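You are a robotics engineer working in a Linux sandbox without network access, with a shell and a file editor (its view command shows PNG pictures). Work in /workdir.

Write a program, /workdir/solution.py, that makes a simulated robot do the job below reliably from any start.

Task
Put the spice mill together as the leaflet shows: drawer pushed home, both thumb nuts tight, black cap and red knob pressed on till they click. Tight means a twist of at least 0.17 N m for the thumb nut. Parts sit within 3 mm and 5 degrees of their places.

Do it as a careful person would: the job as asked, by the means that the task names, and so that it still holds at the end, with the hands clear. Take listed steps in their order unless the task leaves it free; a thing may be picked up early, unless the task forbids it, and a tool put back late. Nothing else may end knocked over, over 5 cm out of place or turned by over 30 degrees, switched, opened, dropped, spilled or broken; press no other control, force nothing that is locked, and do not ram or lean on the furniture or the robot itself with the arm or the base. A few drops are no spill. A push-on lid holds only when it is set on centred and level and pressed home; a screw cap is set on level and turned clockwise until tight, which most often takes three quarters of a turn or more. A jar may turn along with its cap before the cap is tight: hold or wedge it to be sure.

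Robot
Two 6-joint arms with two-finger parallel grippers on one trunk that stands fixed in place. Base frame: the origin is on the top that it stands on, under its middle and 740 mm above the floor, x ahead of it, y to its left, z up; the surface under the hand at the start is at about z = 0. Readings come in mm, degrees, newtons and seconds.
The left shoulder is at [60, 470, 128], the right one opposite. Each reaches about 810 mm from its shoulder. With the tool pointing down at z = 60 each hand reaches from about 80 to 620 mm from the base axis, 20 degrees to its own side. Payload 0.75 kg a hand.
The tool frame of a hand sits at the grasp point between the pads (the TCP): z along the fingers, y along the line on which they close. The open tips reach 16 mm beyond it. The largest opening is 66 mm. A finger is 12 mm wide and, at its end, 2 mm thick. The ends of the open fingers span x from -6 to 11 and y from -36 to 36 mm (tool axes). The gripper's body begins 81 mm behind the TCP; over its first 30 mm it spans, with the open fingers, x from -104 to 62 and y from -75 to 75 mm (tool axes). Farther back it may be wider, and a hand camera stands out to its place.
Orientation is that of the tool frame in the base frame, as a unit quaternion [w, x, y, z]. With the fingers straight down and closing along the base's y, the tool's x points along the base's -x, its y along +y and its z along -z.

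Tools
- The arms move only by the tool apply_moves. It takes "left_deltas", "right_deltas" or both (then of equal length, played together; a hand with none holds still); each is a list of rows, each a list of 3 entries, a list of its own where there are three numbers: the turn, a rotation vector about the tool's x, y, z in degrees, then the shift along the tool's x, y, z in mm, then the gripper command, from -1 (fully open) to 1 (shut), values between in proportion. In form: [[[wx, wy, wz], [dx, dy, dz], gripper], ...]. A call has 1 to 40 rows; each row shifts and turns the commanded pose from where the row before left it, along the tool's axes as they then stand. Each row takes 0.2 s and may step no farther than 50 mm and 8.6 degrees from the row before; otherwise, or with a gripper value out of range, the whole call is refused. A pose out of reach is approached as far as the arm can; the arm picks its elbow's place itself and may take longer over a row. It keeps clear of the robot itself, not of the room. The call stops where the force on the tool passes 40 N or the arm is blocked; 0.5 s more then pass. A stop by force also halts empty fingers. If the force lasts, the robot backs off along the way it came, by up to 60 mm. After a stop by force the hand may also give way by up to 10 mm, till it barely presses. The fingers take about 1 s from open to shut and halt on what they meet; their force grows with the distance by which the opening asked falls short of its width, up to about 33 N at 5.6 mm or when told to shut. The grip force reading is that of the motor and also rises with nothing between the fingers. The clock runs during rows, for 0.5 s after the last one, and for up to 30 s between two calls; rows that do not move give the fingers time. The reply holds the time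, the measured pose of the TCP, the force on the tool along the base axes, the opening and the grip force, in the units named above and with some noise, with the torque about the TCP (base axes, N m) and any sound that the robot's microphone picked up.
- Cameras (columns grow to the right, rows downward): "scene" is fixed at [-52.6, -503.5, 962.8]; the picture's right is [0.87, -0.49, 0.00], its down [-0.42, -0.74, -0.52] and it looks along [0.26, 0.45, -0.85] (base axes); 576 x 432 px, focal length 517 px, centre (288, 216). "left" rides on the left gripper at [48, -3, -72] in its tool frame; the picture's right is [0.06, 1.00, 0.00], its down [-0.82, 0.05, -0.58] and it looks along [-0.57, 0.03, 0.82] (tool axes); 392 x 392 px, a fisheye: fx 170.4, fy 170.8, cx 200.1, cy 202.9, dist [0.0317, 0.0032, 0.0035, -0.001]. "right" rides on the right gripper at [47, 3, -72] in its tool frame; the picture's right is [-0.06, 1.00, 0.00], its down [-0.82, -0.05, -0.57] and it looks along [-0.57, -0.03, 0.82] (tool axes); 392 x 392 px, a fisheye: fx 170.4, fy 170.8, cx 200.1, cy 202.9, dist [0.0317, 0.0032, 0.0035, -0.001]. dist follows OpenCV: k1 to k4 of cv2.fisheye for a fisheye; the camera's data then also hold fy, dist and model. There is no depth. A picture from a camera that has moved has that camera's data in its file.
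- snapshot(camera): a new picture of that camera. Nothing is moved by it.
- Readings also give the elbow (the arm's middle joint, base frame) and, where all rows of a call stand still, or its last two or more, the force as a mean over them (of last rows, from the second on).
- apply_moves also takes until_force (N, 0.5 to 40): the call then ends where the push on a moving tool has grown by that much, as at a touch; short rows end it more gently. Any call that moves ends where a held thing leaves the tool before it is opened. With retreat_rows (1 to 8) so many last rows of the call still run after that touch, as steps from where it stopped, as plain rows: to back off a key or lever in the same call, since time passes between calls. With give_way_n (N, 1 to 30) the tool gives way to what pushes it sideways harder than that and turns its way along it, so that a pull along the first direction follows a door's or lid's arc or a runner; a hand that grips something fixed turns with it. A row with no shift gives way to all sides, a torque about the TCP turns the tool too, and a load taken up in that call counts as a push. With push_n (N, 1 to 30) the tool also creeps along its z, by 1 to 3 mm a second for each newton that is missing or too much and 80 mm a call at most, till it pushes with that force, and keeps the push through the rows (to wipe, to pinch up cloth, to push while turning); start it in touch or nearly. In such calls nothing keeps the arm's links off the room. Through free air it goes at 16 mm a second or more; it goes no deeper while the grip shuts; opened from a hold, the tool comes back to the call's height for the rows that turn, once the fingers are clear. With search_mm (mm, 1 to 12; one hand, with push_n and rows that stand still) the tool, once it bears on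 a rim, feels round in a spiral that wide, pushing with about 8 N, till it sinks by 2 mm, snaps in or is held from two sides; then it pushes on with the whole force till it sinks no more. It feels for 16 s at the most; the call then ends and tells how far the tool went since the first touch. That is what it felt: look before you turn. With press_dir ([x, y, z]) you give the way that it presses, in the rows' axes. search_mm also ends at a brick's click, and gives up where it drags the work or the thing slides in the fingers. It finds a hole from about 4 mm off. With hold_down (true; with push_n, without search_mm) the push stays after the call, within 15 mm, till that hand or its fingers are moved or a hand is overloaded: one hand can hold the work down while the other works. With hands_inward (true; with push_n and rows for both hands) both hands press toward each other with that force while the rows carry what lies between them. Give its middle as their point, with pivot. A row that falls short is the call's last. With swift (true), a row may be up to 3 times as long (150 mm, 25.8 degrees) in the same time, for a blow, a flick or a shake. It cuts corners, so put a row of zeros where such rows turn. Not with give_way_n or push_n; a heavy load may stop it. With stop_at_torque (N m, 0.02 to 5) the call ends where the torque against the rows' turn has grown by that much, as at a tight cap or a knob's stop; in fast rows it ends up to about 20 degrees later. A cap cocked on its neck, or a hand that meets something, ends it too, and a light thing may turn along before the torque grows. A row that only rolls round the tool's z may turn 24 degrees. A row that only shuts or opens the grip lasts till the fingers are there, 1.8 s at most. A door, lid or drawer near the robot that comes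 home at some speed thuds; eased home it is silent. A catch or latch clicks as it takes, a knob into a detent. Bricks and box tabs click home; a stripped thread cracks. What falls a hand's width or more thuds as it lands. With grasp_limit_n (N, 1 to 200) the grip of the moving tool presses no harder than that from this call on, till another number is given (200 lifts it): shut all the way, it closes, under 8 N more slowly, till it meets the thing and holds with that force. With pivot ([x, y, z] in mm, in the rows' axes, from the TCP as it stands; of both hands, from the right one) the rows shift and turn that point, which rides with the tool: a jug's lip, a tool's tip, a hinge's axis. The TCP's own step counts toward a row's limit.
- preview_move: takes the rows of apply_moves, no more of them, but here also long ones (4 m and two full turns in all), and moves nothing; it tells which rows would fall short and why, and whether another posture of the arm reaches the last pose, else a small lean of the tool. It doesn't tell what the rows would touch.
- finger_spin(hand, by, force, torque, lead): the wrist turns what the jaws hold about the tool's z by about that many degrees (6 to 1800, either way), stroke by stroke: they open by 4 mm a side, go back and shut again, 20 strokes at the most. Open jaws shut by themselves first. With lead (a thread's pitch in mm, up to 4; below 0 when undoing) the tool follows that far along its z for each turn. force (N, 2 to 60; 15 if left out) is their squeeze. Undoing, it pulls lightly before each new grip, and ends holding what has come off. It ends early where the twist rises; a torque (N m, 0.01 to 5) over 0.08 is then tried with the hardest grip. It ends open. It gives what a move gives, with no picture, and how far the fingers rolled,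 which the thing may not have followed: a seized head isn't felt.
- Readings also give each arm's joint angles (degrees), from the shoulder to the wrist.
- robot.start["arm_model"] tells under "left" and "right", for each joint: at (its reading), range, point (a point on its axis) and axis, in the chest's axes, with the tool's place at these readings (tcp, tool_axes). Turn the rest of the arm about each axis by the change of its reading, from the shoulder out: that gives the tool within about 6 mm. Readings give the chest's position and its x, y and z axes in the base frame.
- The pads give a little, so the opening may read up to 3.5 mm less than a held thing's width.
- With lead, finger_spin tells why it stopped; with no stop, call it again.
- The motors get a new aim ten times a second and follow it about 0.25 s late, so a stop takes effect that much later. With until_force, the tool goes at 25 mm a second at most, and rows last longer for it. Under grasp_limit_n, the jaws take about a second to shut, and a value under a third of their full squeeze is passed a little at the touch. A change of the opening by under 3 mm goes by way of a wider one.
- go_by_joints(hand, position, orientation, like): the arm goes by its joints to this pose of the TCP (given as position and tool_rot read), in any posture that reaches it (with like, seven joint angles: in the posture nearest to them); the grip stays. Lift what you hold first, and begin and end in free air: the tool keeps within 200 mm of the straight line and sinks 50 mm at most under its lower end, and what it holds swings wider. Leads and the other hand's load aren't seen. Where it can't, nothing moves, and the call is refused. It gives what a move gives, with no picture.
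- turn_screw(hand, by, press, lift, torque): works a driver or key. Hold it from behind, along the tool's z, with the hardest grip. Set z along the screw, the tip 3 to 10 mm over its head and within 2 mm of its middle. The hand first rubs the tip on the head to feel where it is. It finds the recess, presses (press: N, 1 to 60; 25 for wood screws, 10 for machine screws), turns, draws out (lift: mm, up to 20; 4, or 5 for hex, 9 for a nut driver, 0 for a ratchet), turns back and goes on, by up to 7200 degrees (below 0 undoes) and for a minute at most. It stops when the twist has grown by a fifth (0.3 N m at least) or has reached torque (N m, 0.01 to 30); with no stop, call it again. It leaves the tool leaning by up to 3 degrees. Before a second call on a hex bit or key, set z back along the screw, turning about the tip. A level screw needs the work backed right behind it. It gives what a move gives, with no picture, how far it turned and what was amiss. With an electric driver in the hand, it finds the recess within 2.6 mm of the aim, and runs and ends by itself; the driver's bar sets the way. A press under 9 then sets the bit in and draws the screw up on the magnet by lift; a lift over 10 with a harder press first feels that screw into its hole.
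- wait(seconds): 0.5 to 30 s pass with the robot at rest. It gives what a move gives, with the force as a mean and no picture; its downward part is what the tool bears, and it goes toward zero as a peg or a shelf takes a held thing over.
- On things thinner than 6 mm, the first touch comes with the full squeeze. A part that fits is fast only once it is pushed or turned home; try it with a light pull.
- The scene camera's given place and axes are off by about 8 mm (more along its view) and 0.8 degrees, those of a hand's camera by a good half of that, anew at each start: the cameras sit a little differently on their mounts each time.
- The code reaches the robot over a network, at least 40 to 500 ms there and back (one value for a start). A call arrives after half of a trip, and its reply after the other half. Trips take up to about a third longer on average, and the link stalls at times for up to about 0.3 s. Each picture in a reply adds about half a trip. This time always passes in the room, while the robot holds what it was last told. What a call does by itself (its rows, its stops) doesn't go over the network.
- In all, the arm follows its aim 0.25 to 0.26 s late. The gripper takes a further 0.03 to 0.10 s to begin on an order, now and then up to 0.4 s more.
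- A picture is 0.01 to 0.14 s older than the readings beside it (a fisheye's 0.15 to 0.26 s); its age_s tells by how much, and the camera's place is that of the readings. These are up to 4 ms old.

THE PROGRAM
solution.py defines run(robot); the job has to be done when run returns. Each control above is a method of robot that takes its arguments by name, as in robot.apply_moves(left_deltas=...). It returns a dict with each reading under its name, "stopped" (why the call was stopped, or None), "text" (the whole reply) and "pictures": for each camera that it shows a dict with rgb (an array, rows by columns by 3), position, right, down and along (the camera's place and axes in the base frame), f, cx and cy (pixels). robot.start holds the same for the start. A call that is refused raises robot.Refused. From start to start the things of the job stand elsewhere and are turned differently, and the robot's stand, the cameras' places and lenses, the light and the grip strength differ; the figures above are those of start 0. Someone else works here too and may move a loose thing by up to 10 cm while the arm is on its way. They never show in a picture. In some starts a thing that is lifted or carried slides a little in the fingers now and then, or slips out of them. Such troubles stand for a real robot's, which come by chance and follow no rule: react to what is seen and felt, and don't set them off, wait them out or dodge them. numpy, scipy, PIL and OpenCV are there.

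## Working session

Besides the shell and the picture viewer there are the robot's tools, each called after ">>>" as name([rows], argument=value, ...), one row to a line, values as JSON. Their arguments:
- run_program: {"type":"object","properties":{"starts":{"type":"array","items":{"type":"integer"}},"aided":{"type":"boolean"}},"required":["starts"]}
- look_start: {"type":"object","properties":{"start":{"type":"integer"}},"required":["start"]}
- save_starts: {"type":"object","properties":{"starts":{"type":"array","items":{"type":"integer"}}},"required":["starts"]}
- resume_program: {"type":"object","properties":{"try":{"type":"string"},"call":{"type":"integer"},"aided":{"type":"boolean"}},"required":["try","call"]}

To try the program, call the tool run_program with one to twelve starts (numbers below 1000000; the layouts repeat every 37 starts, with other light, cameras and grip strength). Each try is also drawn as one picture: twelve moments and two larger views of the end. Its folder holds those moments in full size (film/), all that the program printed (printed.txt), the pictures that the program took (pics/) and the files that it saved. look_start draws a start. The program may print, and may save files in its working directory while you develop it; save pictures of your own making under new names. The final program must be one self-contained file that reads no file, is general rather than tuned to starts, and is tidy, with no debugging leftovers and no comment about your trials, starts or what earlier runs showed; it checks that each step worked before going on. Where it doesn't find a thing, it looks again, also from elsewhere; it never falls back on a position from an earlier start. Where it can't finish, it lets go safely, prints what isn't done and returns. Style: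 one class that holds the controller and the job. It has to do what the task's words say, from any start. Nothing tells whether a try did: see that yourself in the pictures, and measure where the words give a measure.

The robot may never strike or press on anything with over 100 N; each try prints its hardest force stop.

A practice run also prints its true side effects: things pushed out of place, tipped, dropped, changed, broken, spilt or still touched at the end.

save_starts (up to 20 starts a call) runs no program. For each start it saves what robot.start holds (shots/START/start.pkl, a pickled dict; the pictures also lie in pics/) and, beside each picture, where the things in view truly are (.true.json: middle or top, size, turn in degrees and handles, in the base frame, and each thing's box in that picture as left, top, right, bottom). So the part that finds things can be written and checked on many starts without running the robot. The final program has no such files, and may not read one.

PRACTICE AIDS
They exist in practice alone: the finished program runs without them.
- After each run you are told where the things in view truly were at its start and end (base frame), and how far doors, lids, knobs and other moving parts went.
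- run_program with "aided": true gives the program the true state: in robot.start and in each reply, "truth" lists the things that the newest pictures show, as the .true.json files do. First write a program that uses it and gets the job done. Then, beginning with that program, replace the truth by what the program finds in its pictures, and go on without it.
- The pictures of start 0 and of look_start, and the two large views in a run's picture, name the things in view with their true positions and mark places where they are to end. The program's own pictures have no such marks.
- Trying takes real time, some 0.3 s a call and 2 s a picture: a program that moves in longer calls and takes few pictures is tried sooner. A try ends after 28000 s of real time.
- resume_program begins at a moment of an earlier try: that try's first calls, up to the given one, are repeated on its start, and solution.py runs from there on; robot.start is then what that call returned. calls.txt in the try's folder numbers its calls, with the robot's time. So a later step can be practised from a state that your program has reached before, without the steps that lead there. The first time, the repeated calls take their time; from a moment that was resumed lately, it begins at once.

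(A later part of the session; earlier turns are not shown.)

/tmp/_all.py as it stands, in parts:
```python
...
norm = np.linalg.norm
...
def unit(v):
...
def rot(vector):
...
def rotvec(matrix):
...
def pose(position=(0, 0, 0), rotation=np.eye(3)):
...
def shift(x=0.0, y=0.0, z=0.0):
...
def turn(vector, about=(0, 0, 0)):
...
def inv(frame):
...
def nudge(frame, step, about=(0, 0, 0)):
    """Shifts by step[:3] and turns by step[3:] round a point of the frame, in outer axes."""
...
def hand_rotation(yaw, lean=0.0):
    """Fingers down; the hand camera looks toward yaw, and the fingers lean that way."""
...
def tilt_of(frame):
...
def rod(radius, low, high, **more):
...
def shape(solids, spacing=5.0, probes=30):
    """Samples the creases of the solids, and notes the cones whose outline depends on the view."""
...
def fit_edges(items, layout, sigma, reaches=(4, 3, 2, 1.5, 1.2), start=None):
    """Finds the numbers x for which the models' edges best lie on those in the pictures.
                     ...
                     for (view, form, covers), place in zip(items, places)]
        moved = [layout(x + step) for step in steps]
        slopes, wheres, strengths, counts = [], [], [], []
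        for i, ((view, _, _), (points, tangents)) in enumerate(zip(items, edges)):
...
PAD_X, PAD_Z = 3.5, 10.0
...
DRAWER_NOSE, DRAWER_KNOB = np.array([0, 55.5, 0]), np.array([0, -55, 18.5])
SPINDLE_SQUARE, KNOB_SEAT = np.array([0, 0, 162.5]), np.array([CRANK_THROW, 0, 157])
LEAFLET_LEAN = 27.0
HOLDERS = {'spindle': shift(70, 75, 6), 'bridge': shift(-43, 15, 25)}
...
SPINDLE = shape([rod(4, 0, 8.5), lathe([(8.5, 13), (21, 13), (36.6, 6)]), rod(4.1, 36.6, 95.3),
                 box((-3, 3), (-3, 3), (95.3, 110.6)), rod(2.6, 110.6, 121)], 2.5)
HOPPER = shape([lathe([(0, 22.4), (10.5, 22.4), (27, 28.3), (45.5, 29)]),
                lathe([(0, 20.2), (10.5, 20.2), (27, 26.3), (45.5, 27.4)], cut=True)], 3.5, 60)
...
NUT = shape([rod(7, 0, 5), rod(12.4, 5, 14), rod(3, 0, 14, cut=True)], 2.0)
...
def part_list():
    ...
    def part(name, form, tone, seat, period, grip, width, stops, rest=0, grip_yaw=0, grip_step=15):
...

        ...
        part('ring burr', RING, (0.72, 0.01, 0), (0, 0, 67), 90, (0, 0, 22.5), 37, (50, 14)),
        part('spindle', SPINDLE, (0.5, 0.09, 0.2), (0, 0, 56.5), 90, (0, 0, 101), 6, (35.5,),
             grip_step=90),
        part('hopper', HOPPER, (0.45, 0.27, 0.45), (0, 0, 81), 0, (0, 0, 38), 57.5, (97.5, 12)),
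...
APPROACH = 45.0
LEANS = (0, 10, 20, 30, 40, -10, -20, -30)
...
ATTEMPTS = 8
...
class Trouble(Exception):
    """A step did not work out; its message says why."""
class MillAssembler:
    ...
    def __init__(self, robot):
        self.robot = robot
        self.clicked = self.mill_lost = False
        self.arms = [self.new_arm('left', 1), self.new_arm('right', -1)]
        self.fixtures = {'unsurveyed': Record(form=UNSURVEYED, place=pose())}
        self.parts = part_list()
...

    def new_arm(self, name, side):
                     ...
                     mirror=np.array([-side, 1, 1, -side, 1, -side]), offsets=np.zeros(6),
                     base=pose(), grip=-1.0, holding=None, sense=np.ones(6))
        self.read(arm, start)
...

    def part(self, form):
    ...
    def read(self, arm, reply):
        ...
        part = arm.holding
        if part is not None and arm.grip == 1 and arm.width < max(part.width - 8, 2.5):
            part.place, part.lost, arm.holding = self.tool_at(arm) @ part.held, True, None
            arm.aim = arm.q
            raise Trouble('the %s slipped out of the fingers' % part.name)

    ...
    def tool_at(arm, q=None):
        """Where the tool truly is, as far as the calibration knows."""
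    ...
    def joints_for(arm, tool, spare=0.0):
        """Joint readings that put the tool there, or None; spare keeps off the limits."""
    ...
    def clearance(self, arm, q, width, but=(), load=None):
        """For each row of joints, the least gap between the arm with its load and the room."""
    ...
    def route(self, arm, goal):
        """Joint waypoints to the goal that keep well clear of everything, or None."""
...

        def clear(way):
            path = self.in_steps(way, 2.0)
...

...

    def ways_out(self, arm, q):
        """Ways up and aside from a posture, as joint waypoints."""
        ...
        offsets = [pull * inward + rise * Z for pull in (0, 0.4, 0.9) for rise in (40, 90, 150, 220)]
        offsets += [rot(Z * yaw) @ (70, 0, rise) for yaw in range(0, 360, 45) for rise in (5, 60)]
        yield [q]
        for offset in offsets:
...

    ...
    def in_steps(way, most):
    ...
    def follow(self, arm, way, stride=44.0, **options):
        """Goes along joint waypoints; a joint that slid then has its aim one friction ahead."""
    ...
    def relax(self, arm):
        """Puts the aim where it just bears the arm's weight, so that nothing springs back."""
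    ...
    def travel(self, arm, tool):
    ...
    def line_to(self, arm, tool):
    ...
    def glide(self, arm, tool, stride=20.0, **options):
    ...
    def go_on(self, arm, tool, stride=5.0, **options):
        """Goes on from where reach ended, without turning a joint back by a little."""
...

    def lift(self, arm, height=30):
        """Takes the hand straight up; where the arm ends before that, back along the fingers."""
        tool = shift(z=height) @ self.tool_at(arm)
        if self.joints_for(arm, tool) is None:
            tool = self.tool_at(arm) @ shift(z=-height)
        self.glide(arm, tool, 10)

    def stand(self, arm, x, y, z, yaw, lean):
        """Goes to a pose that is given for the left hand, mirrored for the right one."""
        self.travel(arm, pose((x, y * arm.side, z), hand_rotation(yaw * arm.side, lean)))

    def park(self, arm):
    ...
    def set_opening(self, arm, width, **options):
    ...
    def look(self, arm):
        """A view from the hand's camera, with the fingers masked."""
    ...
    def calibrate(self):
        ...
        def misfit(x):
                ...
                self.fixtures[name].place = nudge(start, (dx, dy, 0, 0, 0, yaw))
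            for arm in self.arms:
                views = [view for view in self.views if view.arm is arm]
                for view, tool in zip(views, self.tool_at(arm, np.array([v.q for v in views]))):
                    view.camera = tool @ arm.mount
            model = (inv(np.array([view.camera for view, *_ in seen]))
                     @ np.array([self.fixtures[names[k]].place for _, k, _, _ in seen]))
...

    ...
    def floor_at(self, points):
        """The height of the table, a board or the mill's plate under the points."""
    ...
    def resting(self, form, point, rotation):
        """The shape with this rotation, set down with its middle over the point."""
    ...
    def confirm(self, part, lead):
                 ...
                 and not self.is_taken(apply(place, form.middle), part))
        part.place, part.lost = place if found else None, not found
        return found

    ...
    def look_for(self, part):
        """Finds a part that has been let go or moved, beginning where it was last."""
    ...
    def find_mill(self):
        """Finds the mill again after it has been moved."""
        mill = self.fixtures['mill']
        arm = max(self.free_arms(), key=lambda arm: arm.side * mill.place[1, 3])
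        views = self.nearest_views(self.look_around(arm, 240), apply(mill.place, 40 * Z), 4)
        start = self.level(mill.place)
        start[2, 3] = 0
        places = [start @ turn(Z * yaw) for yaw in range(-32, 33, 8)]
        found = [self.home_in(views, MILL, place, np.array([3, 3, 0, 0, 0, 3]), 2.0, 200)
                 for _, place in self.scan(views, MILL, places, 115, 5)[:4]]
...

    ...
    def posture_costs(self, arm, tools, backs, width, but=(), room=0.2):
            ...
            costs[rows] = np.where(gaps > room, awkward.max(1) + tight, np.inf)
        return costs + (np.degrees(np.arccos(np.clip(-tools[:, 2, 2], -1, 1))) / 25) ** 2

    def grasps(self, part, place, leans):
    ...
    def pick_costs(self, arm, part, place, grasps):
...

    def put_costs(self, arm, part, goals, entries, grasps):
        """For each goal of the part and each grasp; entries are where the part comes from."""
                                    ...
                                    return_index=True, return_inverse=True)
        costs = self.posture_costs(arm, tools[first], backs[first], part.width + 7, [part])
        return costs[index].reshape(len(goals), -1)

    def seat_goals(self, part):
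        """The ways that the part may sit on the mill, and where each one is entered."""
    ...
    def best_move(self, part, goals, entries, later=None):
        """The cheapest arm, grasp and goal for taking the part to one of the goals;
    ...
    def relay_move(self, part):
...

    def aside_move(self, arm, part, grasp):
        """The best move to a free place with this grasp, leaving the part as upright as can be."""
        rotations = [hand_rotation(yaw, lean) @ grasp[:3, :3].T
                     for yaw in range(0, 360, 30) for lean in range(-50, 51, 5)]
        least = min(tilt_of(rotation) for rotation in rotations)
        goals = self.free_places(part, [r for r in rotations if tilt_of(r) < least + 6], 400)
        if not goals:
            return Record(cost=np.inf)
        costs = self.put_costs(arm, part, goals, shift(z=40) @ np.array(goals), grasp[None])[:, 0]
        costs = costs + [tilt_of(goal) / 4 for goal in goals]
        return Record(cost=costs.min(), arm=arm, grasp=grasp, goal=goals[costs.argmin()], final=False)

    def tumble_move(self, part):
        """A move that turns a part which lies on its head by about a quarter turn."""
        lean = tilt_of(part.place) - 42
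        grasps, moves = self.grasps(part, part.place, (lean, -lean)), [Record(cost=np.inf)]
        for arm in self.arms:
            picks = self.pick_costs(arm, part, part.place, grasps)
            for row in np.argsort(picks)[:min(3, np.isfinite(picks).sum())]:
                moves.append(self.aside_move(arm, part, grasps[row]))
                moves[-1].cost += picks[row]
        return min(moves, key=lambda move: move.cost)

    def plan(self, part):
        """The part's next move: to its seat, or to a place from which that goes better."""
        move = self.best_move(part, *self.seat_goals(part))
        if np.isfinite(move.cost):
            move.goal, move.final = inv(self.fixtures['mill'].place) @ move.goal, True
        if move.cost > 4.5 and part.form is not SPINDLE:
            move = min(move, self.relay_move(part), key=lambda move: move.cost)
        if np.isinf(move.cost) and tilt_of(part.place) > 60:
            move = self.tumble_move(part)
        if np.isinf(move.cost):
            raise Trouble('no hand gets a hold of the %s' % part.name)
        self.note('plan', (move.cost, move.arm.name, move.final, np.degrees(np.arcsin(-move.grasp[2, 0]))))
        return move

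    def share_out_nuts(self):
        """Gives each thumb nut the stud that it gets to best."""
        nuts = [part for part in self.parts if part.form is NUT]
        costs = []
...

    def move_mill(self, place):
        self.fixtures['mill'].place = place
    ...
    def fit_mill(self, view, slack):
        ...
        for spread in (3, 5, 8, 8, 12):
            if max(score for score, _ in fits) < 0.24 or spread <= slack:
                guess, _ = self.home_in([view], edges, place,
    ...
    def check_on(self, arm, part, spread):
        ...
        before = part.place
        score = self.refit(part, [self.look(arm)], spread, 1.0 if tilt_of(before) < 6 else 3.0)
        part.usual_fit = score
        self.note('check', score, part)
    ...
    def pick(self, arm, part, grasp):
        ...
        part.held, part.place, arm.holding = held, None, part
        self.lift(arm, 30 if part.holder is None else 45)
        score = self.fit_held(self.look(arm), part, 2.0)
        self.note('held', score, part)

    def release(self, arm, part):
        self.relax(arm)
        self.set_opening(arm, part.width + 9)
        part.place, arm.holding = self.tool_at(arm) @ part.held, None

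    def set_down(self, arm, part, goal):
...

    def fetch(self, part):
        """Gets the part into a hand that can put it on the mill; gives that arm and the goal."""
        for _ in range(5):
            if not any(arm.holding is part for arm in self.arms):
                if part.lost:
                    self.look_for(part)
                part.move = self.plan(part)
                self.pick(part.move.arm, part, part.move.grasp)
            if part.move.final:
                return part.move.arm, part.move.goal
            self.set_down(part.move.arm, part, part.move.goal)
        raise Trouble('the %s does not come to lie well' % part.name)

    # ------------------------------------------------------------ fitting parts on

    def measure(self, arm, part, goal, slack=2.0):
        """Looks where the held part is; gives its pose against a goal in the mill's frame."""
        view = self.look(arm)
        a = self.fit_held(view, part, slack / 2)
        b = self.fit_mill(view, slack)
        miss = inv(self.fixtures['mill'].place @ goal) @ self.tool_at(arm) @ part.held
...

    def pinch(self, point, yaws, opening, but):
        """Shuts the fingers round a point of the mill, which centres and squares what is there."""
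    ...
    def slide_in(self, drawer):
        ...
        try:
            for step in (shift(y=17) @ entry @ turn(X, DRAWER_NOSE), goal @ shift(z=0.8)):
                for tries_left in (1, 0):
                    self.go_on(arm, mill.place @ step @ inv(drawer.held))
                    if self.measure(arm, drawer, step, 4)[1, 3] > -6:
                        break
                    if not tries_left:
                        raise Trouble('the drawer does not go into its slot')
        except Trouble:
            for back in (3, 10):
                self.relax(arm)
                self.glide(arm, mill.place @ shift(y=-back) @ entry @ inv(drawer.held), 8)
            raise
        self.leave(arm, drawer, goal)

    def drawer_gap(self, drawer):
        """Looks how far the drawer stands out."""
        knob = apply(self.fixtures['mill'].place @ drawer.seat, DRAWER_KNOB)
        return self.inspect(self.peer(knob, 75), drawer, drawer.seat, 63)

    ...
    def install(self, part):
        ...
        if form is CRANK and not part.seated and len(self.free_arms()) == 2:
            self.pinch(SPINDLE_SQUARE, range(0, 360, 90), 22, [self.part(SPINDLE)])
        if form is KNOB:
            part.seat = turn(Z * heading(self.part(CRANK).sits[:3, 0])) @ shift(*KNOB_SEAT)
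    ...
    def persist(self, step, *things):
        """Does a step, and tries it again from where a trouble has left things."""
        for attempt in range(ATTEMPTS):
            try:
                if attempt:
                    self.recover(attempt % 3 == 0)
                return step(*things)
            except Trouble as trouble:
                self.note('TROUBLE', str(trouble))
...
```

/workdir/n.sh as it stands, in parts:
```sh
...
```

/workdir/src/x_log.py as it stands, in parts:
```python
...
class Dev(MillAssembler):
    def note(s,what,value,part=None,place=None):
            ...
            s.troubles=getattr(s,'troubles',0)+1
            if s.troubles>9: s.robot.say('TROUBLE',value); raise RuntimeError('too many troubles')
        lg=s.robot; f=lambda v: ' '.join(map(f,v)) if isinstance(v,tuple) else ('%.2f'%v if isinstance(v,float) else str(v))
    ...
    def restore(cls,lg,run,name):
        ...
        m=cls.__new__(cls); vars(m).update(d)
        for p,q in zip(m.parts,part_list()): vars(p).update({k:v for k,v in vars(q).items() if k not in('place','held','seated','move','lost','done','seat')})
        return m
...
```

```bash
cd /workdir && cat > t1.py <<'EOF'
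from off import *
m=restored('033_start13','3','33.13'); m.note=lambda *a:print(*a[:2])
p=m.part(HOPPER); p.place=pose((128.8,77.9,2.6)); 
for arm in m.arms: m.read(arm,[c[2] for c in m.d['calls'] if 't' in c[2]][-1]); print(arm.q,m.tool_at(arm)[:3,3])
mv=m.plan(p); arm=mv.arm; arm.width=66; tool=p.place@mv.grasp@shift(z=-APPROACH); q=m.joints_for(mv.arm,tool)
print(m.route(arm,q))
for way in list(m.ways_out(arm,q)):
    path=m.in_steps(way,2.0); print(m.tool_at(arm,path[-1])[:3,3], m.clearance(arm,path,66).round()[::2])
print([r['range'] for r in m.d['start']['arm_model']['right']['joints']] if 'joints' in m.d['start']['arm_model']['right'] else m.d['start']['arm_model']['right'])
EOF
python3 t1.py
```

```text
[  2.62 -24.72 106.69  -1.61  97.89   1.39] [286.82 479.96 269.89]
[ -4.98 -25.39 107.02   5.15  98.46   0.92] [ 286.92 -481.83  273.52]
plan (np.float64(0.41068246923884105), 'right', True, np.float64(-0.0))
None
[126.33  75.43  95.6 ] [5.]
[126.33  75.43 135.6 ] [5. 5. 5. 5.]
[117.18   0.2  135.6 ] [ 5.  3.  1. -0.  0.  2.  6. 12.]
[117.18   0.2  185.6 ] [ 5.  2.  0.  0.  2.  8. 16.]
[117.18   0.2  245.6 ] [ 5.  1. -0.  1.  4. 11.]
[105.74 -93.83 135.6 ] [ 5.  3.  1. -0.  0.  2.  5. 10. 15.  9.  5.  5.  9. 18. 29.]
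[105.74 -93.83 185.6 ] [ 5.  2.  1. -0.  1.  3.  9. 14.  7.  5.  6. 13. 23.]
[105.74 -93.83 245.6 ] [ 5.  2.  0. -0.  2.  7. 15.  8.  4.  7. 16. 29.]
[105.74 -93.83 315.6 ] [ 5.  2. -0.  0.  4. 11. 12.  5.  5. 10. 22.]
[196.33  75.43 100.6 ] [ 5. 34. 23. 17.]
[ 56.33  75.43 100.6 ] [  5. -23. -44.]
[ 56.33  75.43 155.6 ] [  5. -12. -34. -43. -48.]
[ 76.83  25.93 100.6 ] [  5.  -2.  -9. -17. -23. -29. -31.]
[ 76.83  25.93 155.6 ] [  5.  -5. -16. -26. -31.]
[126.33   5.43 100.6 ] [ 5.  4.  3.  3.  4.  5.  8. 13. 19.]
[126.33   5.43 155.6 ] [ 5.  3.  3.  4.  6. 12. 19.]
[175.82  25.93 100.6 ] [ 5. 12. 20. 22. 15.  9.]
[175.82  25.93 155.6 ] [ 5. 15. 27. 24. 18.]
[125.83  72.87 191.76] [5. 4. 2. 0.]
[123.3   53.79 286.  ] [ 5.  4.  2. -0. -0.  2.  8.]
[115.87  -4.44 417.56] [ 5.  4.  1. -0.  0.  4. 11. 13.  5.  5.]
[125.09  66.84 226.22] [ 5.  5.  5.  2.  0. -0.]
[121.83  41.91 318.89] [ 5.  5.  5.  2.  0. -0.  3.  9.]
[113.41 -24.36 446.23] [ 5.  5.  5.  2. -0.  0.  4. 13. 11.  4.  7. 20.]
{'at': [23.83, 1.58, 0.0, 85.34, 0.14, 93.97, 23.63], 'range': [[-175.0, 175.0], [-104.0, 70.0], [0.0, 0.0], [2.0, 178.0], [-175.0, 175.0], [-105.0, 126.0], [-175.0, 175.0]], 'point': [[60.0, -470.0, -48.0], [60.0, -470.0, 0.0], [60.0, -470.0, 0.0], [122.0, -442.6, 298.3], [304.7, -361.9, 309.0], [396.1, -321.6, 314.4], [394.5, -322.0, 209.6]], 'axis': [[0.0, 0.0, 1.0], [-0.404, 0.9148, 0.0], [0.0, 0.0, 0.0], [-0.404, 0.9148, 0.0], [0.9134, 0.4034, 0.0537], [-0.4041, 0.9147, 0.0024], [-0.0153, -0.0041, -0.9999]], 'slides': [False, False, False, False, False, False, False], 'tcp': [393.1, -322.4, 114.7], 'tool_axes': [[-0.9999, -0.0027, 0.0145], [-0.0028, 1.0, -0.0041], [-0.0145, -0.0041, -0.9999]]}
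```

```bash
cd /workdir && cat pl.py | head -40; cat pl2.py; python3 - <<'EOF'
import json,glob
o=[]
for s in range(37):
    T={t['name']:t for f in glob.glob(f'/workdir/shots/{s}/pics/*.true.json') for t in (lambda j: j if isinstance(j,list) else j.get('things',j))(json.load(open(f)))}
    b=[t for n,t in T.items() if 'works' in n]
    if 'burr spindle' in T and b: o.append(round((T['burr spindle']['yaw']-b[0]['yaw']+45)%90-45))
print(o, list(T))
EOF
```

```text
from lay import *
class R: start=pickle.load(open('shots/0/start.pkl','rb'))
def world(s):
    m=Dev(R); L=layout(s); m.truth=L; m.true_parts(L)
    NAMES={'mill':'spice mill body','works board':'mill works board','crank board':'mill crank board','leaflet':'spice mill leaflet'}
    have={t['name'] for t in L}
    if 'mill works board' not in have: L.append(dict(name='mill works board',centre=[290,370,12],yaw=-90))
    if 'spice mill leaflet' not in have: L.append(dict(name='spice mill leaflet',centre=[557,60,133],yaw=-90))
    if 'mill crank board' not in have: L.append(dict(name='mill crank board',centre=[266,-180,5],yaw=-90))
    m.fixtures={n:Record(name=n,form=FIX[n],place=true_place(m,t)) for n,t in NAMES.items()}
    m.fixtures['leaflet'].place=m.fixtures['leaflet'].place@shift(y=-94)@turn(-X*27); return m
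if __name__=='__main__':
  for s in map(int,sys.argv[1:]):
    m=world(s); o=f'{s}:'; t=time.time()
    for p in m.parts:
        if p.place is None: o+=' ?'; continue
        mv=m.best_move(p,p.place,*m.seat_goals(p),LEANS)
        o+=f' {p.name[:3]} '+(f'{mv.arm.name[0]}{mv.cost:.1f}/{np.degrees(np.arcsin(-mv.grasp[2,0])):.0f}' if np.isfinite(mv.cost) else '--')
        p.seated=True; p.sits=p.seat; m.move_mill(m.fixtures['mill'].place)
    print(o,'%.1fs'%(time.time()-t))
"""plans on the true layouts, with relays"""
from pl import *
class Quiet(Dev):
    def note(s,*a): pass
def run(s):
    m=world(s); m.__class__=Quiet; o=f'{s}:'; t=time.time()
    if any(p.place is None for p in m.parts): return o+' ?'
    m.share_out_nuts()
    for p in m.parts:
        o+=f' {p.name[:3]} '
        try:
            for k in range(3):
                mv=m.plan(p); o+=f'{mv.arm.name[0]}{mv.cost:.1f}'
                if mv.final: break
                p.place=mv.goal; o+='>'
            p.seated=True; p.sits=p.seat; m.move_mill(m.fixtures['mill'].place)
            if p.form is DRAWER:
                gap=54
                while gap: a,st,gap=m.push_stance(p,gap); o+=f'/{a.name[0]}{gap}'
            if p.form is NUT: m.stance_at(apply(p.seat, 13.5 * Z), range(0, 360, 10), range(0, 17, 2), NUT_GAP, [p], (1.5, 0, 10.5), STROKE / 2)
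            if p.form is SPACER: m.stance_at(SPINDLE_SQUARE, range(0, 360, 90), LEANS, 22, [m.part(SPINDLE)], (PAD_X, 0, PAD_Z))
            if p.form is CAP:
                m.stance_at(KNOB_SEAT+26*Z, (0,180), LEANS, 48, [m.part(KNOB)], (PAD_X, 0, PAD_Z))
                m.stance_at((0,0,185.5), range(0,360,30), (0,10,20), 0, [p], (PAD_X, 0, TIP))
        except Trouble as e: o+='!'+str(e)
    return o+' %.0fs'%(time.time()-t)
if __name__=='__main__':
    from multiprocessing import Pool
    with Pool(2) as P_:
        for o in P_.imap(run,map(int,sys.argv[1:])): print(o,flush=True)
[0, 0, 0, 0, 0, 0, 0, 0, 0, 0, 0, 0, 0, 0, 0, 0, 0, 0, 0, 0, 0, 0, 0, 0, 0, 0, 0, 0, 0, 0, 0, 0, 0, 0, 0, 0] ['spice mill body', 'mill drawer', 'ring burr', 'burr spindle', 'copper hopper', 'mill bridge', 'spacer collar', 'mill crank', 'thumb nut', 'spindle cap', 'crank knob', 'mill crank board', 'mill works board', 'spice mill leaflet']
```

```bash
cd /workdir && cp -r src src_bak_1420 && cat > ed.py <<'EOF'
"""rep(file, old, new): exact single replacement in src/"""
def rep(f,a,b):
    import glob
    p=glob.glob(f'/workdir/src/{f}*.py')[0]; s=open(p).read()
    assert s.count(a)==1,(f,s.count(a),a[:60]); open(p,'w').write(s.replace(a,b))
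def cut(f,a,b,new):
    """replaces from the start of a up to the start of b (None: the end)"""
    import glob
    p=glob.glob(f'/workdir/src/{f}*.py')[0]; s=open(p).read()
    assert s.count(a)==1,(f,s.count(a),a); i=s.index(a); j=len(s) if b is None else s.index(b,i+1); open(p,'w').write(s[:i]+new+s[j:])
EOF
python3 - <<'EOF'
from ed import *
# parts
rep('f_',"SPINDLE_SQUARE, KNOB_SEAT = np.array([0, 0, 162.5])","SPINDLE_SQUARE, KNOB_SEAT = np.array([0, 0, 164.5])")
rep('f_',"""(0, 0, 56.5), 90, (0, 0, 101), 6, (35.5,),
             grip_step=90),""","""(0, 0, 56.5), 90, (0, 0, 88), 8.2, (35.5,)),""")
rep('f_',"HOPPER = shape(","SPINDLE_HEAD = shape([rod(4.1, 80, 95.3)] + SPINDLE.solids[3:], 1.5)\nHOPPER = shape(")
rep('f_',"LEAFLET_LEAN = 27.0","LEAFLET_LEAN, SPINDLE_LYING = 27.0, 96.0")
# moving
rep('g_',"""        self.clicked = self.mill_lost = False
""","""        self.clicked = self.mill_lost = False
        self.whim = 0.0
""")
rep('g_',"holding=None, sense=np.ones(6))","holding=None, sense=np.ones(6), reluctance=0.0)")
rep('g_',"arm.width < max(part.width - 8, 2.5)","arm.width < max(part.width - 8, 2)")
cut('g_',"        def clear(way):","    def ways_out",'''        def clear(way, room):
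            path = self.in_steps(way, 2.0)
            tips = self.tool_at(arm, path)[:, None, :3, 3]
            away = norm((tips - end_tips) * (1, 1, 0.2), axis=2)
            need = end_gaps - 33 / room + room / 110 * away
            gaps = self.clearance(arm, path, arm.width, [part], load)
            return np.all(gaps >= np.minimum(need.min(1), room))

        for room in (22, 9):
            if clear(ends, room):
                return [goal]
            outs, ins = ([way for way in self.ways_out(arm, q) if clear(way, room)] for q in ends)
            ways = [out + back[::-1] for out in outs for back in ins]
            ways.sort(key=lambda way: norm(np.diff(way, axis=0)[:, :3], axis=1).sum())
            for way in ways[:250] + ways[250::1 + len(ways) // 250]:
                if clear(way, room):
                    return way[1:]
        return None

''')
rep('g_',"""        offsets += [rot(Z * yaw) @ (70, 0, rise) for yaw in range(0, 360, 45) for rise in (5, 60)]
""","""        offsets += [rot(Z * yaw) @ way for yaw in range(0, 360, 45)
                    for way in ((70, 0, 5), (70, 0, 60), (110, 0, 170))]
""")
cut('g_',"    def lift(self","    def stand(",'''    def lift(self, arm, height=30):
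        """Takes the hand straight up, else back along the fingers, else up from the shoulder."""
        way, here = [arm.q - height / 6 * np.eye(6)[1]], self.tool_at(arm)
        for tool in (here @ shift(z=-height), shift(z=height) @ here):
            with suppress(Trouble):
                way = self.line_to(arm, tool)
        self.follow(arm, way, 10)

''')
# planning
rep('j_',"""        return costs + (np.degrees(np.arccos(np.clip(-tools[:, 2, 2], -1, 1))) / 25) ** 2
""","""        lean = np.degrees(np.arccos(np.clip(-tools[:, 2, 2], -1, 1)))
        return (costs + (lean / 25) ** 2 + arm.reluctance
                + self.whim * self.random.random(len(costs)))
""")
rep('j_',"def put_costs(self, arm, part, goals, entries, grasps):","def put_costs(self, arm, part, goals, entries, grasps, room=0.2):")
rep('j_',"part.width + 7, [part])","part.width + 7, [part], room)")
cut('j_',"    def aside_move(","    def share_out_nuts",'''    def aside_move(self, arm, part, grasp):
        """The best move to a free place with this grasp, leaving the part as upright as can be.

        A part that will not stand is laid down with its top toward the shoulder.
        """
        repose = SPINDLE_LYING if part.form is SPINDLE else 0
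        rotations = [hand_rotation(yaw, lean) @ grasp[:3, :3].T
                     for yaw in range(0, 360, 30) for lean in range(-50, 51, 5)]
        least = min(abs(tilt_of(rotation) - repose) for rotation in rotations)
        goals = np.array(self.free_places(
            part, [r for r in rotations if abs(tilt_of(r) - repose) < least + 11], 700))
        if not len(goals):
            return Record(cost=np.inf)
        tilts = np.array([tilt_of(goal) for goal in goals])
        outward = (goals[:, :2, 2] * unit(goals[:, :2, 3] - arm.shoulder[:2])).sum(1)
        costs = (self.put_costs(arm, part, goals, shift(z=40) @ goals, grasp[None])[:, 0]
                 + np.abs(tilts - repose) / 4 + 5 * (tilts > 25) * (1 + outward))
        return Record(cost=costs.min(), arm=arm, grasp=grasp, goal=goals[costs.argmin()], final=False)

    def tumble_move(self, part):
        """A move that leaves a part more upright, or better placed, than it lies."""
        moves = [Record(cost=np.inf)]
        for slant in range(45, -1, -9):
            lean = tilt_of(part.place) - slant
            grasps = self.grasps(part, part.place, (lean, -lean))
            for arm in self.arms:
                picks = self.pick_costs(arm, part, part.place, grasps)
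                for row in np.argsort(picks)[:min(2, np.isfinite(picks).sum())]:
                    moves.append(self.aside_move(arm, part, grasps[row]))
                    moves[-1].cost += picks[row]
            if sum(move.cost < 60 for move in moves) > 2:
                break
        return min(moves, key=lambda move: move.cost)

    def plan(self, part):
        """The part's next move: to its seat, or to a place from which that goes better."""
        move = self.best_move(part, *self.seat_goals(part))
        move.final = True
        if move.cost > 4.5 + self.whim and part.form is not SPINDLE:
            move = min(move, self.relay_move(part), key=lambda move: move.cost)
        if np.isinf(move.cost):
            move = self.tumble_move(part)
        if np.isinf(move.cost):
            raise Trouble('no hand gets a hold of the %s' % part.name)
        self.note('plan', (move.cost, move.arm.name, move.final, np.degrees(np.arcsin(-move.grasp[2, 0]))))
        return move

''')
# measuring and picking
rep('k_',"or spread <= slack:","or spread <= max(slack, 3):")
rep('k_',"    def move_mill(",'''    def fit_slide(self, view, spindle):
        """Measures only how far the held spindle has slid; its burr is lost against the ring."""
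        item, seen = (view, SPINDLE_HEAD, ()), inv(view.arm.mount) @ spindle.held
        found = max((fit_edges([item], lambda x: [seen @ shift(z=x[0])], [4], (2, 1.5, 1.2), [start])
                     for start in (0, 4, -4, -8, -12)),
                    key=lambda fit: fit.score - 0.008 * abs(fit.x[0]))
        spindle.held = spindle.held @ shift(z=found.x[0])
        return found.score

    def move_mill(''')
rep('k_',"""        score = self.refit(part, [self.look(arm)], spread, 1.0 if tilt_of(before) < 6 else 3.0)
""","""        tilt = 3.0 if tilt_of(before) > 6 else 0.2 if part.holder is not None else 1.0
        score = self.refit(part, [self.look(arm)], spread, tilt)
""")
rep('k_',"""        self.lift(arm, 30 if part.holder is None else 45)
        score = self.fit_held(self.look(arm), part, 2.0)
        self.note('held', score, part)
""","""        self.lift(arm, 30 if part.holder is None else 45)
        if part.form is not SPINDLE:
            score = self.fit_held(self.look(arm), part, 2.0)
            self.note('held', score, part)
""")
cut('k_',"    def fetch(",None,'''    def fetch(self, part):
        """Gets the part into a hand that can put it on the mill; gives that arm and the goal."""
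        for _ in range(7):
            if not any(arm.holding is part for arm in self.arms):
                if part.lost:
                    self.look_for(part)
                part.move = self.plan(part)
                self.pick(part.move.arm, part, part.move.grasp)
            arm = part.move.arm
            if not part.move.final:
                self.set_down(arm, part, part.move.goal)
                continue
            goals, entries = self.seat_goals(part)
            costs = self.put_costs(arm, part, goals, entries, inv(part.held)[None], -2)
            if np.isfinite(costs.min()):
                return arm, inv(self.fixtures['mill'].place) @ goals[costs.argmin()]
            self.put_aside()
        raise Trouble('the %s does not come to lie well' % part.name)
''')
rep('i_',"""        part.place, part.lost = place if found else None, not found
""","""        if found and form is SPINDLE and part.holder is not None and tilt_of(place) < 10:
            upright = rotvec(self.fixtures['works board'].place @ inv(place))
            place = nudge(place, np.r_[0, 0, 0, upright], part.grip)
        part.place, part.lost = place if found else None, not found
""")
rep('l_',"""        a = self.fit_held(view, part, slack / 2)
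""","""        if part.form is SPINDLE:
            a = self.fit_slide(view, part)
        else:
            a = self.fit_held(view, part, slack / 2)
""")
rep('l_',"""        mill = self.fixtures['mill']
        self.travel(arm, mill.place @ goal @ shift(z=part.stops[0] + 14) @ inv(part.held))
""","""        mill = self.fixtures['mill']
        if part.form is SPINDLE and part.holder is None:
            self.park(arm)
            a = self.fit_held(self.look(arm), part, 3.0)
            self.note('parked', a, part)
        self.travel(arm, mill.place @ goal @ shift(z=part.stops[0] + 14) @ inv(part.held))
""")
cut('m_',"    def pinch(",None,'''    def pinch(self, point, yaws, opening, but, twist=0):
        """Shuts the fingers round a point of the mill, which centres and squares what is there.

        They may then twist that round the spindle. Gives its width.
        """
        arm, stance = self.stance_at(point, yaws, LEANS, opening, but, (PAD_X, 0, PAD_Z))
        self.straddle(arm, stance, opening)
        self.set_opening(arm, 0)
        width = arm.width
        self.note('pinched', (arm.width, arm.force))
        if twist:
            self.glide(arm, self.fixtures['mill'].place @ turn(Z * twist) @ stance, 8)
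            self.relax(arm)
        self.set_opening(arm, opening)
        self.glide(arm, self.tool_at(arm) @ shift(z=-30), 10)
        return width

    def square_spindle(self):
        """Turns the spindle till the fingers lie flat on its square, in line with the mill."""
        for twist in (0, 30, 0, 30, 0):
            width = self.pinch(SPINDLE_SQUARE, range(-twist, 360 - twist, 90), 22,
                               [self.part(SPINDLE)], twist)
            if twist == 0 and width < 5.4:
                return
''')
cut('n_',"        try:\n            for step","    def drawer_gap",'''        for step in (shift(y=17) @ entry @ turn(X, DRAWER_NOSE), goal @ shift(z=0.8)):
            for _ in range(2):
                self.go_on(arm, mill.place @ step @ inv(drawer.held))
                short = -self.measure(arm, drawer, step, 4)[1, 3]
                if short < 6:
                    break
            else:
                break
        if step[1, 3] - short < entry[1, 3] + 10:
            for back in (3, 10):
                self.relax(arm)
                self.glide(arm, mill.place @ shift(y=-back) @ entry @ inv(drawer.held), 8)
            raise Trouble('the drawer does not go into its slot')
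        self.leave(arm, drawer, shift(y=step[1, 3] - short - goal[1, 3]) @ goal)

''')
rep('n_',"drawer, drawer.seat, 63)","drawer, drawer.seat, 84)")
rep('p_',"""            self.pinch(SPINDLE_SQUARE, range(0, 360, 90), 22, [self.part(SPINDLE)])
""","""            self.square_spindle()
""")
rep('p_',"""        for attempt in range(ATTEMPTS):
            try:
""","""        for attempt in range(ATTEMPTS):
            self.whim = 0.5 * attempt
            for arm in self.arms:
                arm.reluctance = self.random.uniform(0, max(attempt - 1, 0))
            try:
""")
rep('p_',"""        for arm in self.arms:
            if self.tool_at(arm)[2, 3] < 225:
""","""        for arm in self.arms:
            if arm.holding is not None:
                arm.holding.holder = None
            if self.tool_at(arm)[2, 3] < 225:
""")
rep('g_',"""            part.place, part.lost, arm.holding = self.tool_at(arm) @ part.held, True, None
            arm.aim = arm.q
""","""            part.place, part.lost, part.holder = self.tool_at(arm) @ part.held, True, None
            arm.aim, arm.holding = arm.q, None
""")
rep('k_',"""        part.place, arm.holding = self.tool_at(arm) @ part.held, None
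""","""        part.place, part.holder, arm.holding = self.tool_at(arm) @ part.held, None, None
""")
rep('x_log',"""if k not in('place','held','seated','move','lost','done','seat')})""","""if k not in('place','held','seated','move','lost','done','seat','holder')})
        m.whim=0.0; m.troubles=0
        for a in m.arms: a.reluctance=0.0""")
rep('x_log',"s.troubles>9","s.troubles>16")
EOF
cat > t1.py <<'EOF'
from off import *
m=restored('033_start13','3','33.13'); m.note=lambda *a:print(*a[:2])
p=m.part(HOPPER); p.place=pose((128.8,77.9,2.6)); 
for arm in m.arms: m.read(arm,[c[2] for c in m.d['calls'] if 't' in c[2]][-1])
mv=m.plan(p); arm=mv.arm; arm.width=66; tool=p.place@mv.grasp@shift(z=-APPROACH); q=m.joints_for(mv.arm,tool)
t=time.time(); print(m.route(arm,q),time.time()-t)
m=restored('033_start5','6','33.5'); m.note=lambda *a:print(*a[:2])
p=[p for p in m.parts if p.form is NUT and not p.seated][0]
t=time.time(); mv=m.plan(p); print(mv.goal,tilt_of(mv.goal),time.time()-t)
m=restored('033_start12','2','33.12'); m.note=lambda *a:print(*a[:2])
p=m.part(SPINDLE); p.holder=None
for yaw in range(0,360,60):
    p.place=m.resting(SPINDLE,np.array([250,180,0.]),rot(Z*yaw)@rot(Y*96)); print(yaw,m.floor_at(p.place[:3,3]))
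    for k in range(3):
        t=time.time()
        try: mv=m.plan(p)
        except Trouble as e: print(e); break
        print('  ',mv.goal[:3,3],tilt_of(mv.goal),time.time()-t)
        if mv.final: break
        p.place=mv.goal
EOF
python3 t1.py
```

```text
plan (np.float64(0.41068246923884105), 'right', True, np.float64(-0.0))
[array([  70.96,   32.53,   34.3 ,    4.8 ,  113.6 , -148.73]), array([  75.34,   33.04,   46.99,    4.78,  100.39, -144.39]), array([  78.85,   37.76,   50.12,    4.76,   92.54, -140.89]), array([  81.19,   42.79,   49.11,    4.76,   88.5 , -138.56])] 0.4242362976074219
plan (np.float64(10.075508753272265), 'right', False, np.float64(63.67672961809747))
[[ -0.68  -0.7   -0.2  329.43]
 [  0.69  -0.71   0.12 -53.83]
 [ -0.23  -0.06   0.97   1.65]
 [  0.     0.     0.     1.  ]] 13.676729618097337 2.361679792404175
0 0.0
no hand gets a hold of the spindle
60 0.0
plan (np.float64(8.029579940127935), 'left', True, np.float64(-44.999999999999986))
   [285.45 123.7   56.4 ] 0.4803571246110588 0.020015954971313477
120 12.0
plan (np.float64(13.126279668815657), 'left', True, np.float64(-49.99999999999998))
   [285.45 123.7   56.4 ] 0.4803571246110588 0.0161745548248291
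180 12.0
plan (np.float64(9.118046615626026), 'left', True, np.float64(-49.999999999999986))
   [285.45 123.7   56.4 ] 0.4803571246110588 0.021471738815307617
240 0.0
no hand gets a hold of the spindle
300 0.0
no hand gets a hold of the spindle
```

>>> run_program(starts=[1,4,6,7,9,10,14,15,19,23], aided=true)

```text
start 1: the program ran to its end; ended at 1166 s after 643 calls; force stops 0; side effects: none; picture: runs/034_start1/film.png
truly, at the start (base frame, mm): spice mill body middle [286.0, 80.0, 74.0], turned 94.0 degrees; mill drawer middle [138.0, 248.0, 26.0], turned -143.0 degrees; ring burr middle [297.0, 216.0, 13.0], turned -125.0 degrees; burr spindle middle [365.0, 300.0, 67.0], turned -90.0 degrees; copper hopper middle [404.0, 440.0, 40.0], turned -131.0 degrees; mill bridge middle [305.0, 413.0, 29.0], turned -90.0 degrees; spacer collar middle [324.0, -323.0, 19.0], turned 37.0 degrees; mill crank middle [407.0, -194.0, 11.0], turned 81.0 degrees; thumb nut middle [246.0, -276.0, 17.0], turned -117.0 degrees; thumb nut middle [431.0, -288.0, 7.0], turned -7.0 degrees; spindle cap middle [163.0, -231.0, 8.0], turned 120.0 degrees; crank knob middle [169.0, -151.0, 18.0], turned -22.0 degrees; mill crank board middle [292.0, -225.0, 5.0], turned -90.0 degrees; spice mill leaflet middle [541.0, 92.0, 133.0], turned -85.0 degrees; mill works board middle [290.0, 370.0, 12.0], turned -90.0 degrees
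truly, at the end (base frame, mm): spice mill body middle [286.0, 80.0, 74.0], turned 94.0 degrees; mill drawer middle [275.0, 80.0, 33.0], turned 93.0 degrees; ring burr middle [259.0, 78.0, 80.0], turned 94.0 degrees; burr spindle middle [259.0, 78.0, 117.0], turned -86.0 degrees; copper hopper middle [258.0, 78.0, 104.0], turned 136.0 degrees; mill bridge middle [259.0, 77.0, 132.0], turned -86.0 degrees; spacer collar middle [259.0, 78.0, 144.0], turned -4.0 degrees; mill crank middle [256.0, 112.0, 162.0], turned 95.0 degrees; thumb nut middle [262.0, 36.0, 142.0], turned -29.0 degrees; thumb nut middle [256.0, 120.0, 142.0], turned -85.0 degrees; spindle cap middle [259.0, 78.0, 176.0], turned -161.0 degrees; crank knob middle [253.0, 149.0, 173.0], turned -139.0 degrees; mill works board middle [290.0, 370.0, 12.0], turned -90.0 degrees; label feeder middle [221.0, 670.0, 38.0], turned -90.0 degrees; mill crank board middle [292.0, -225.0, 5.0], turned -90.0 degrees
The spice mill is put together.

start 4: the simulator could not run this start; take another

start 6: the program ran to its end; ended at 1394 s after 752 calls; force stops 0; side effects: none; picture: runs/034_start6/film.png
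truly, at the start (base frame, mm): spice mill body middle [268.0, 10.0, 74.0], turned -10.0 degrees; mill drawer middle [304.0, 167.0, 18.0], turned 93.0 degrees; ring burr middle [178.0, 347.0, 13.0], turned -34.0 degrees; burr spindle middle [415.0, 250.0, 67.0], turned -90.0 degrees; copper hopper middle [440.0, 166.0, 23.0], turned -178.0 degrees; mill bridge middle [355.0, 363.0, 29.0], turned -90.0 degrees; spacer collar middle [474.0, -119.0, 9.0], turned 177.0 degrees; mill crank middle [290.0, -194.0, 21.0], turned -103.0 degrees; thumb nut middle [467.0, -199.0, 7.0], turned -145.0 degrees; thumb nut middle [340.0, -420.0, 7.0], turned 24.0 degrees; spindle cap middle [380.0, -111.0, 8.0], turned 80.0 degrees; crank knob middle [433.0, -342.0, 18.0], turned -149.0 degrees; mill crank board middle [314.0, -250.0, 5.0], turned -84.0 degrees; mill works board middle [340.0, 320.0, 12.0], turned -90.0 degrees; spice mill leaflet middle [617.0, 144.0, 133.0], turned -89.0 degrees
truly, at the end (base frame, mm): spice mill body middle [269.0, 9.0, 74.0], turned -10.0 degrees; mill drawer middle [271.0, 20.0, 33.0], turned -10.0 degrees; ring burr middle [273.0, 36.0, 80.0], turned -10.0 degrees; burr spindle middle [273.0, 36.0, 117.0], turned 78.0 degrees; copper hopper middle [273.0, 36.0, 104.0], turned 61.0 degrees; mill bridge middle [273.0, 36.0, 131.0], turned -9.0 degrees; spacer collar middle [272.0, 36.0, 144.0], turned -104.0 degrees; mill crank middle [307.0, 31.0, 161.0], turned -9.0 degrees; thumb nut middle [315.0, 29.0, 142.0], turned 105.0 degrees; thumb nut middle [232.0, 43.0, 142.0], turned 175.0 degrees; spindle cap middle [273.0, 36.0, 176.0], turned -34.0 degrees; crank knob middle [343.0, 25.0, 172.0], turned 3.0 degrees; mill works board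 middle [340.0, 320.0, 12.0], turned -90.0 degrees; mill crank board middle [314.0, -250.0, 5.0], turned -84.0 degrees
truly, parts that move: brown carton right top flap turns from 90 (shut) to 0 (open) degrees: -0 at the start, -0 to -0 on the way, -0 at the end
The spice mill is put together.

start 7: the program ran to its end; ended at 942 s after 554 calls; force stops 1, the hardest at 48 N; side effects: none; picture: runs/034_start7/film.png
truly, at the start (base frame, mm): spice mill body middle [263.0, -43.0, 74.0], turned 49.0 degrees; mill drawer middle [190.0, 188.0, 31.0], turned 149.0 degrees; ring burr middle [428.0, 67.0, 13.0], turned -22.0 degrees; burr spindle middle [393.0, 180.0, 67.0], turned -97.0 degrees; copper hopper middle [479.0, 352.0, 30.0], turned -116.0 degrees; mill bridge middle [347.0, 299.0, 29.0], turned -97.0 degrees; spacer collar middle [472.0, -428.0, 9.0], turned 3.0 degrees; mill crank middle [351.0, -321.0, 21.0], turned -166.0 degrees; thumb nut middle [326.0, -267.0, 17.0], turned -103.0 degrees; thumb nut middle [505.0, -263.0, 7.0], turned -16.0 degrees; spindle cap middle [465.0, -277.0, 8.0], turned 3.0 degrees; crank knob middle [221.0, -282.0, 18.0], turned -147.0 degrees; mill crank board middle [339.0, -326.0, 5.0], turned -88.0 degrees; spice mill leaflet middle [581.0, 3.0, 133.0], turned -87.0 degrees; mill works board middle [327.0, 258.0, 12.0], turned -97.0 degrees
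truly, at the end (base frame, mm): spice mill body middle [278.0, -27.0, 74.0], turned 57.0 degrees; mill drawer middle [268.0, -21.0, 33.0], turned 58.0 degrees; ring burr middle [255.0, -12.0, 80.0], turned 147.0 degrees; burr spindle middle [255.0, -12.0, 117.0], turned 147.0 degrees; copper hopper middle [256.0, -12.0, 104.0], turned 122.0 degrees; mill bridge middle [255.0, -12.0, 132.0], turned -123.0 degrees; spacer collar middle [472.0, -428.0, 9.0], turned 3.0 degrees; mill crank middle [351.0, -321.0, 21.0], turned -166.0 degrees; thumb nut middle [326.0, -267.0, 17.0], turned -103.0 degrees; thumb nut middle [321.0, 272.0, 25.0], turned -92.0 degrees; spindle cap middle [465.0, -277.0, 8.0], turned 3.0 degrees; crank knob middle [221.0, -282.0, 18.0], turned -147.0 degrees; shipping label middle [246.0, 563.0, 75.0], turned -83.0 degrees; label feeder middle [271.0, 570.0, 38.0], turned -90.0 degrees; mill crank board middle [339.0, -326.0, 5.0], turned -88.0 degrees; mill works board middle [327.0, 258.0, 12.0], turned -97.0 degrees
truly, parts that move: brown carton back wall turns from 90 (shut) to 0 (open) degrees: 178 at the start, 178 to 178 on the way, 178 at the end; brown carton right top flap turns from 90 (shut) to 0 (open) degrees: -0 at the start, -0 to -0 on the way, -0 at the end; brown carton back top flap turns from 90 (shut) to 0 (open) degrees: 0 at the start, 0 to 0 on the way, 0 at the end
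Stopped, because the fingers came off the thumb nut.
Not done: thumb nut, thumb nut, spacer, crank, red knob, black cap.

start 9: the simulator could not run this start; take another

start 10: the program ran to its end; ended at 1482 s after 865 calls; force stops 0; side effects: none; picture: runs/034_start10/film.png
truly, at the start (base frame, mm): spice mill body middle [331.0, 18.0, 74.0], turned 179.0 degrees; mill drawer middle [212.0, 182.0, 29.0], turned -158.0 degrees; ring burr middle [206.0, 309.0, 21.0], turned 50.0 degrees; burr spindle middle [415.0, 239.0, 67.0], turned -90.0 degrees; copper hopper middle [337.0, 231.0, 40.0], turned 138.0 degrees; mill bridge middle [354.0, 352.0, 29.0], turned -90.0 degrees; spacer collar middle [465.0, -294.0, 9.0], turned -52.0 degrees; mill crank middle [349.0, -402.0, 11.0], turned 151.0 degrees; thumb nut middle [449.0, -139.0, 7.0], turned 164.0 degrees; thumb nut middle [326.0, -120.0, 12.0], turned -166.0 degrees; spindle cap middle [198.0, 2.0, 8.0], turned 162.0 degrees; crank knob middle [142.0, -246.0, 18.0], turned -70.0 degrees; mill crank board middle [319.0, -243.0, 5.0], turned -83.0 degrees; mill works board middle [339.0, 309.0, 12.0], turned -90.0 degrees; spice mill leaflet middle [606.0, 37.0, 133.0], turned -87.0 degrees
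truly, at the end (base frame, mm): spice mill body middle [334.0, 10.0, 74.0], turned 177.0 degrees; mill drawer middle [334.0, -2.0, 33.0], turned 178.0 degrees; ring burr middle [333.0, -17.0, 80.0], turned -93.0 degrees; burr spindle middle [333.0, -17.0, 117.0], turned 177.0 degrees; copper hopper middle [334.0, -18.0, 104.0], turned -105.0 degrees; mill bridge middle [333.0, -17.0, 131.0], turned -3.0 degrees; spacer collar middle [333.0, -17.0, 145.0], turned -110.0 degrees; mill crank middle [298.0, -15.0, 161.0], turned 177.0 degrees; thumb nut middle [291.0, -15.0, 142.0], turned 179.0 degrees; thumb nut middle [375.0, -20.0, 142.0], turned 164.0 degrees; spindle cap middle [333.0, -16.0, 176.0], turned 164.0 degrees; crank knob middle [261.0, -12.0, 171.0], turned 16.0 degrees; shipping label middle [245.0, 620.0, 75.0], turned -90.0 degrees; label feeder middle [271.0, 620.0, 38.0], turned -90.0 degrees; mill works board middle [339.0, 309.0, 12.0], turned -90.0 degrees; mill crank board middle [319.0, -243.0, 5.0], turned -83.0 degrees
The spice mill is put together.

start 14: the simulator could not run this start; take another

start 15: the simulator could not run this start; take another

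start 19: the simulator could not run this start; take another

start 23: the program ran to its end; ended at 818 s after 487 calls; force stops 0; side effects: none; picture: runs/034_start23/film.png
truly, at the start (base frame, mm): spice mill body middle [364.0, 22.0, 74.0], turned -108.0 degrees; mill drawer middle [203.0, 227.0, 30.0], turned 130.0 degrees; ring burr middle [321.0, 206.0, 30.0], turned -100.0 degrees; burr spindle middle [415.0, 200.0, 67.0], turned -90.0 degrees; copper hopper middle [262.0, 427.0, 23.0], turned -57.0 degrees; mill bridge middle [355.0, 313.0, 29.0], turned -90.0 degrees; spacer collar middle [463.0, -405.0, 8.0], turned -86.0 degrees; mill crank middle [223.0, -84.0, 11.0], turned 90.0 degrees; thumb nut middle [375.0, -134.0, 7.0], turned 104.0 degrees; thumb nut middle [220.0, -276.0, 7.0], turned 83.0 degrees; spindle cap middle [323.0, -422.0, 18.0], turned 179.0 degrees; crank knob middle [204.0, -393.0, 18.0], turned -47.0 degrees; mill crank board middle [356.0, -354.0, 5.0], turned -87.0 degrees; mill works board middle [340.0, 270.0, 12.0], turned -90.0 degrees; spice mill leaflet middle [591.0, -4.0, 133.0], turned -88.0 degrees
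truly, at the end (base frame, mm): spice mill body middle [364.0, 22.0, 74.0], turned -108.0 degrees; mill drawer middle [375.0, 19.0, 33.0], turned -108.0 degrees; ring burr middle [391.0, 14.0, 80.0], turned 72.0 degrees; burr spindle middle [391.0, 14.0, 117.0], turned -110.0 degrees; copper hopper middle [311.0, 299.0, 40.0], turned -132.0 degrees; mill bridge middle [355.0, 313.0, 29.0], turned -90.0 degrees; spacer collar middle [463.0, -405.0, 8.0], turned -86.0 degrees; mill crank middle [223.0, -84.0, 11.0], turned 90.0 degrees; thumb nut middle [375.0, -134.0, 7.0], turned 104.0 degrees; thumb nut middle [220.0, -276.0, 7.0], turned 83.0 degrees; spindle cap middle [323.0, -422.0, 18.0], turned 179.0 degrees; crank knob middle [204.0, -393.0, 18.0], turned -47.0 degrees; mill works board middle [340.0, 270.0, 12.0], turned -90.0 degrees; mill crank board middle [356.0, -354.0, 5.0], turned -87.0 degrees; spice mill leaflet middle [591.0, -4.0, 133.0], turned -88.0 degrees
Stopped, because no hand can look there.
CRASH
```

```bash
cd /workdir; awk 'NR%6==1' /tmp/mem.txt | head -30; ls runs | tail -11; for s in 1 4 6 7 9 10 14 15 19 23; do echo "-- $s"; tail -1 runs/034_start$s/notes.txt | cut -c1-150; done
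```

```text
14:06:10 348 1 0.06
14:08:10 3712 41 6.50
14:19:07 2450 21 8.52
14:21:07 2508 21 2.24
14:23:07 2504 21 1.74
14:25:07 2509 21 0.91
14:27:08 2510 21 0.84
14:29:08 2515 21 0.31
14:31:08 2091 17 0.30
14:33:08 1662 13 0.19
14:35:08 1652 13 0.29
14:37:08 1237 10 0.91
14:39:09 1235 9 0.20
14:41:09 357 2 0.21
14:43:09 342 1 0.06
14:45:09 318 1 0.03
033_start5
034_start1
034_start10
034_start14
034_start15
034_start19
034_start23
034_start4
034_start6
034_start7
034_start9
-- 1
END t 1166.1 cpu 103 real 1807 in calls 1161 MB 482
-- 4
-- 6
END t 1394.4 cpu 112 real 1910 in calls 1264 MB 482
-- 7
END t 941.9 cpu 117 real 1425 in calls 778 MB 482
-- 9
-- 10
END t 1481.9 cpu 117 real 2042 in calls 1369 MB 482
-- 14
-- 15
-- 19
-- 23
END t 817.8 cpu 95 real 1385 in calls 751 MB 481
```

```bash
cd /workdir && for s in 1 6 7 10 23; do echo "-- $s"; W=140 ./n.sh 34 $s | grep -E "TROUBLE|heard|limit at|Error" | uniq -f3 | head -14; done
```

```text
-- 1
317 p99 560s TROUBLE the fingers came off the thumb nut
 call 579 {'push_n': 15} / heard: snap
-- 6
445 p117 831s TROUBLE the thumb nut does not get tight
 call 684 {'push_n': 15} / heard: snap
-- 7
 call 57 {} STOP r8: the force on the tool passed its limit at 48 N (the readings are from after the stop) / stops so far: 1, the hardest at
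57 p23 80s TROUBLE the left hand met something on its way
 call 392 {} / heard: thud / stops so far: 1, the hardest at 48 N
419 p121 718s TROUBLE the fingers came off the thumb nut
550 p138 932s TROUBLE the left hand met something on its way
-- 10
133 p52 241s TROUBLE the drawer does not go into its slot
247 p77 416s TROUBLE the fingers missed the ring burr
643 p154 1150s TROUBLE the fingers came off the thumb nut
 call 810 go_by_joints {} | heard: snap
 call 852 {'push_n': 9} / heard: snap
-- 23
185 p64 357s TROUBLE the spindle is no longer there
254 p83 463s TROUBLE the mill is not where it was
273 p91 493s TROUBLE no hand can look there
 call 371 {} STOP r17: the held thing left the tool / heard: thud
371 p139 648s TROUBLE the hopper slipped out of the fingers
391 p147 678s TROUBLE no hand can look there
TROUBLE no hand can look there
 self.note('TROUBLE', str(trouble))
 if s.troubles>16: s.robot.say('TROUBLE',value); raise RuntimeError('too many troubles')
RuntimeError: too many troubles
```

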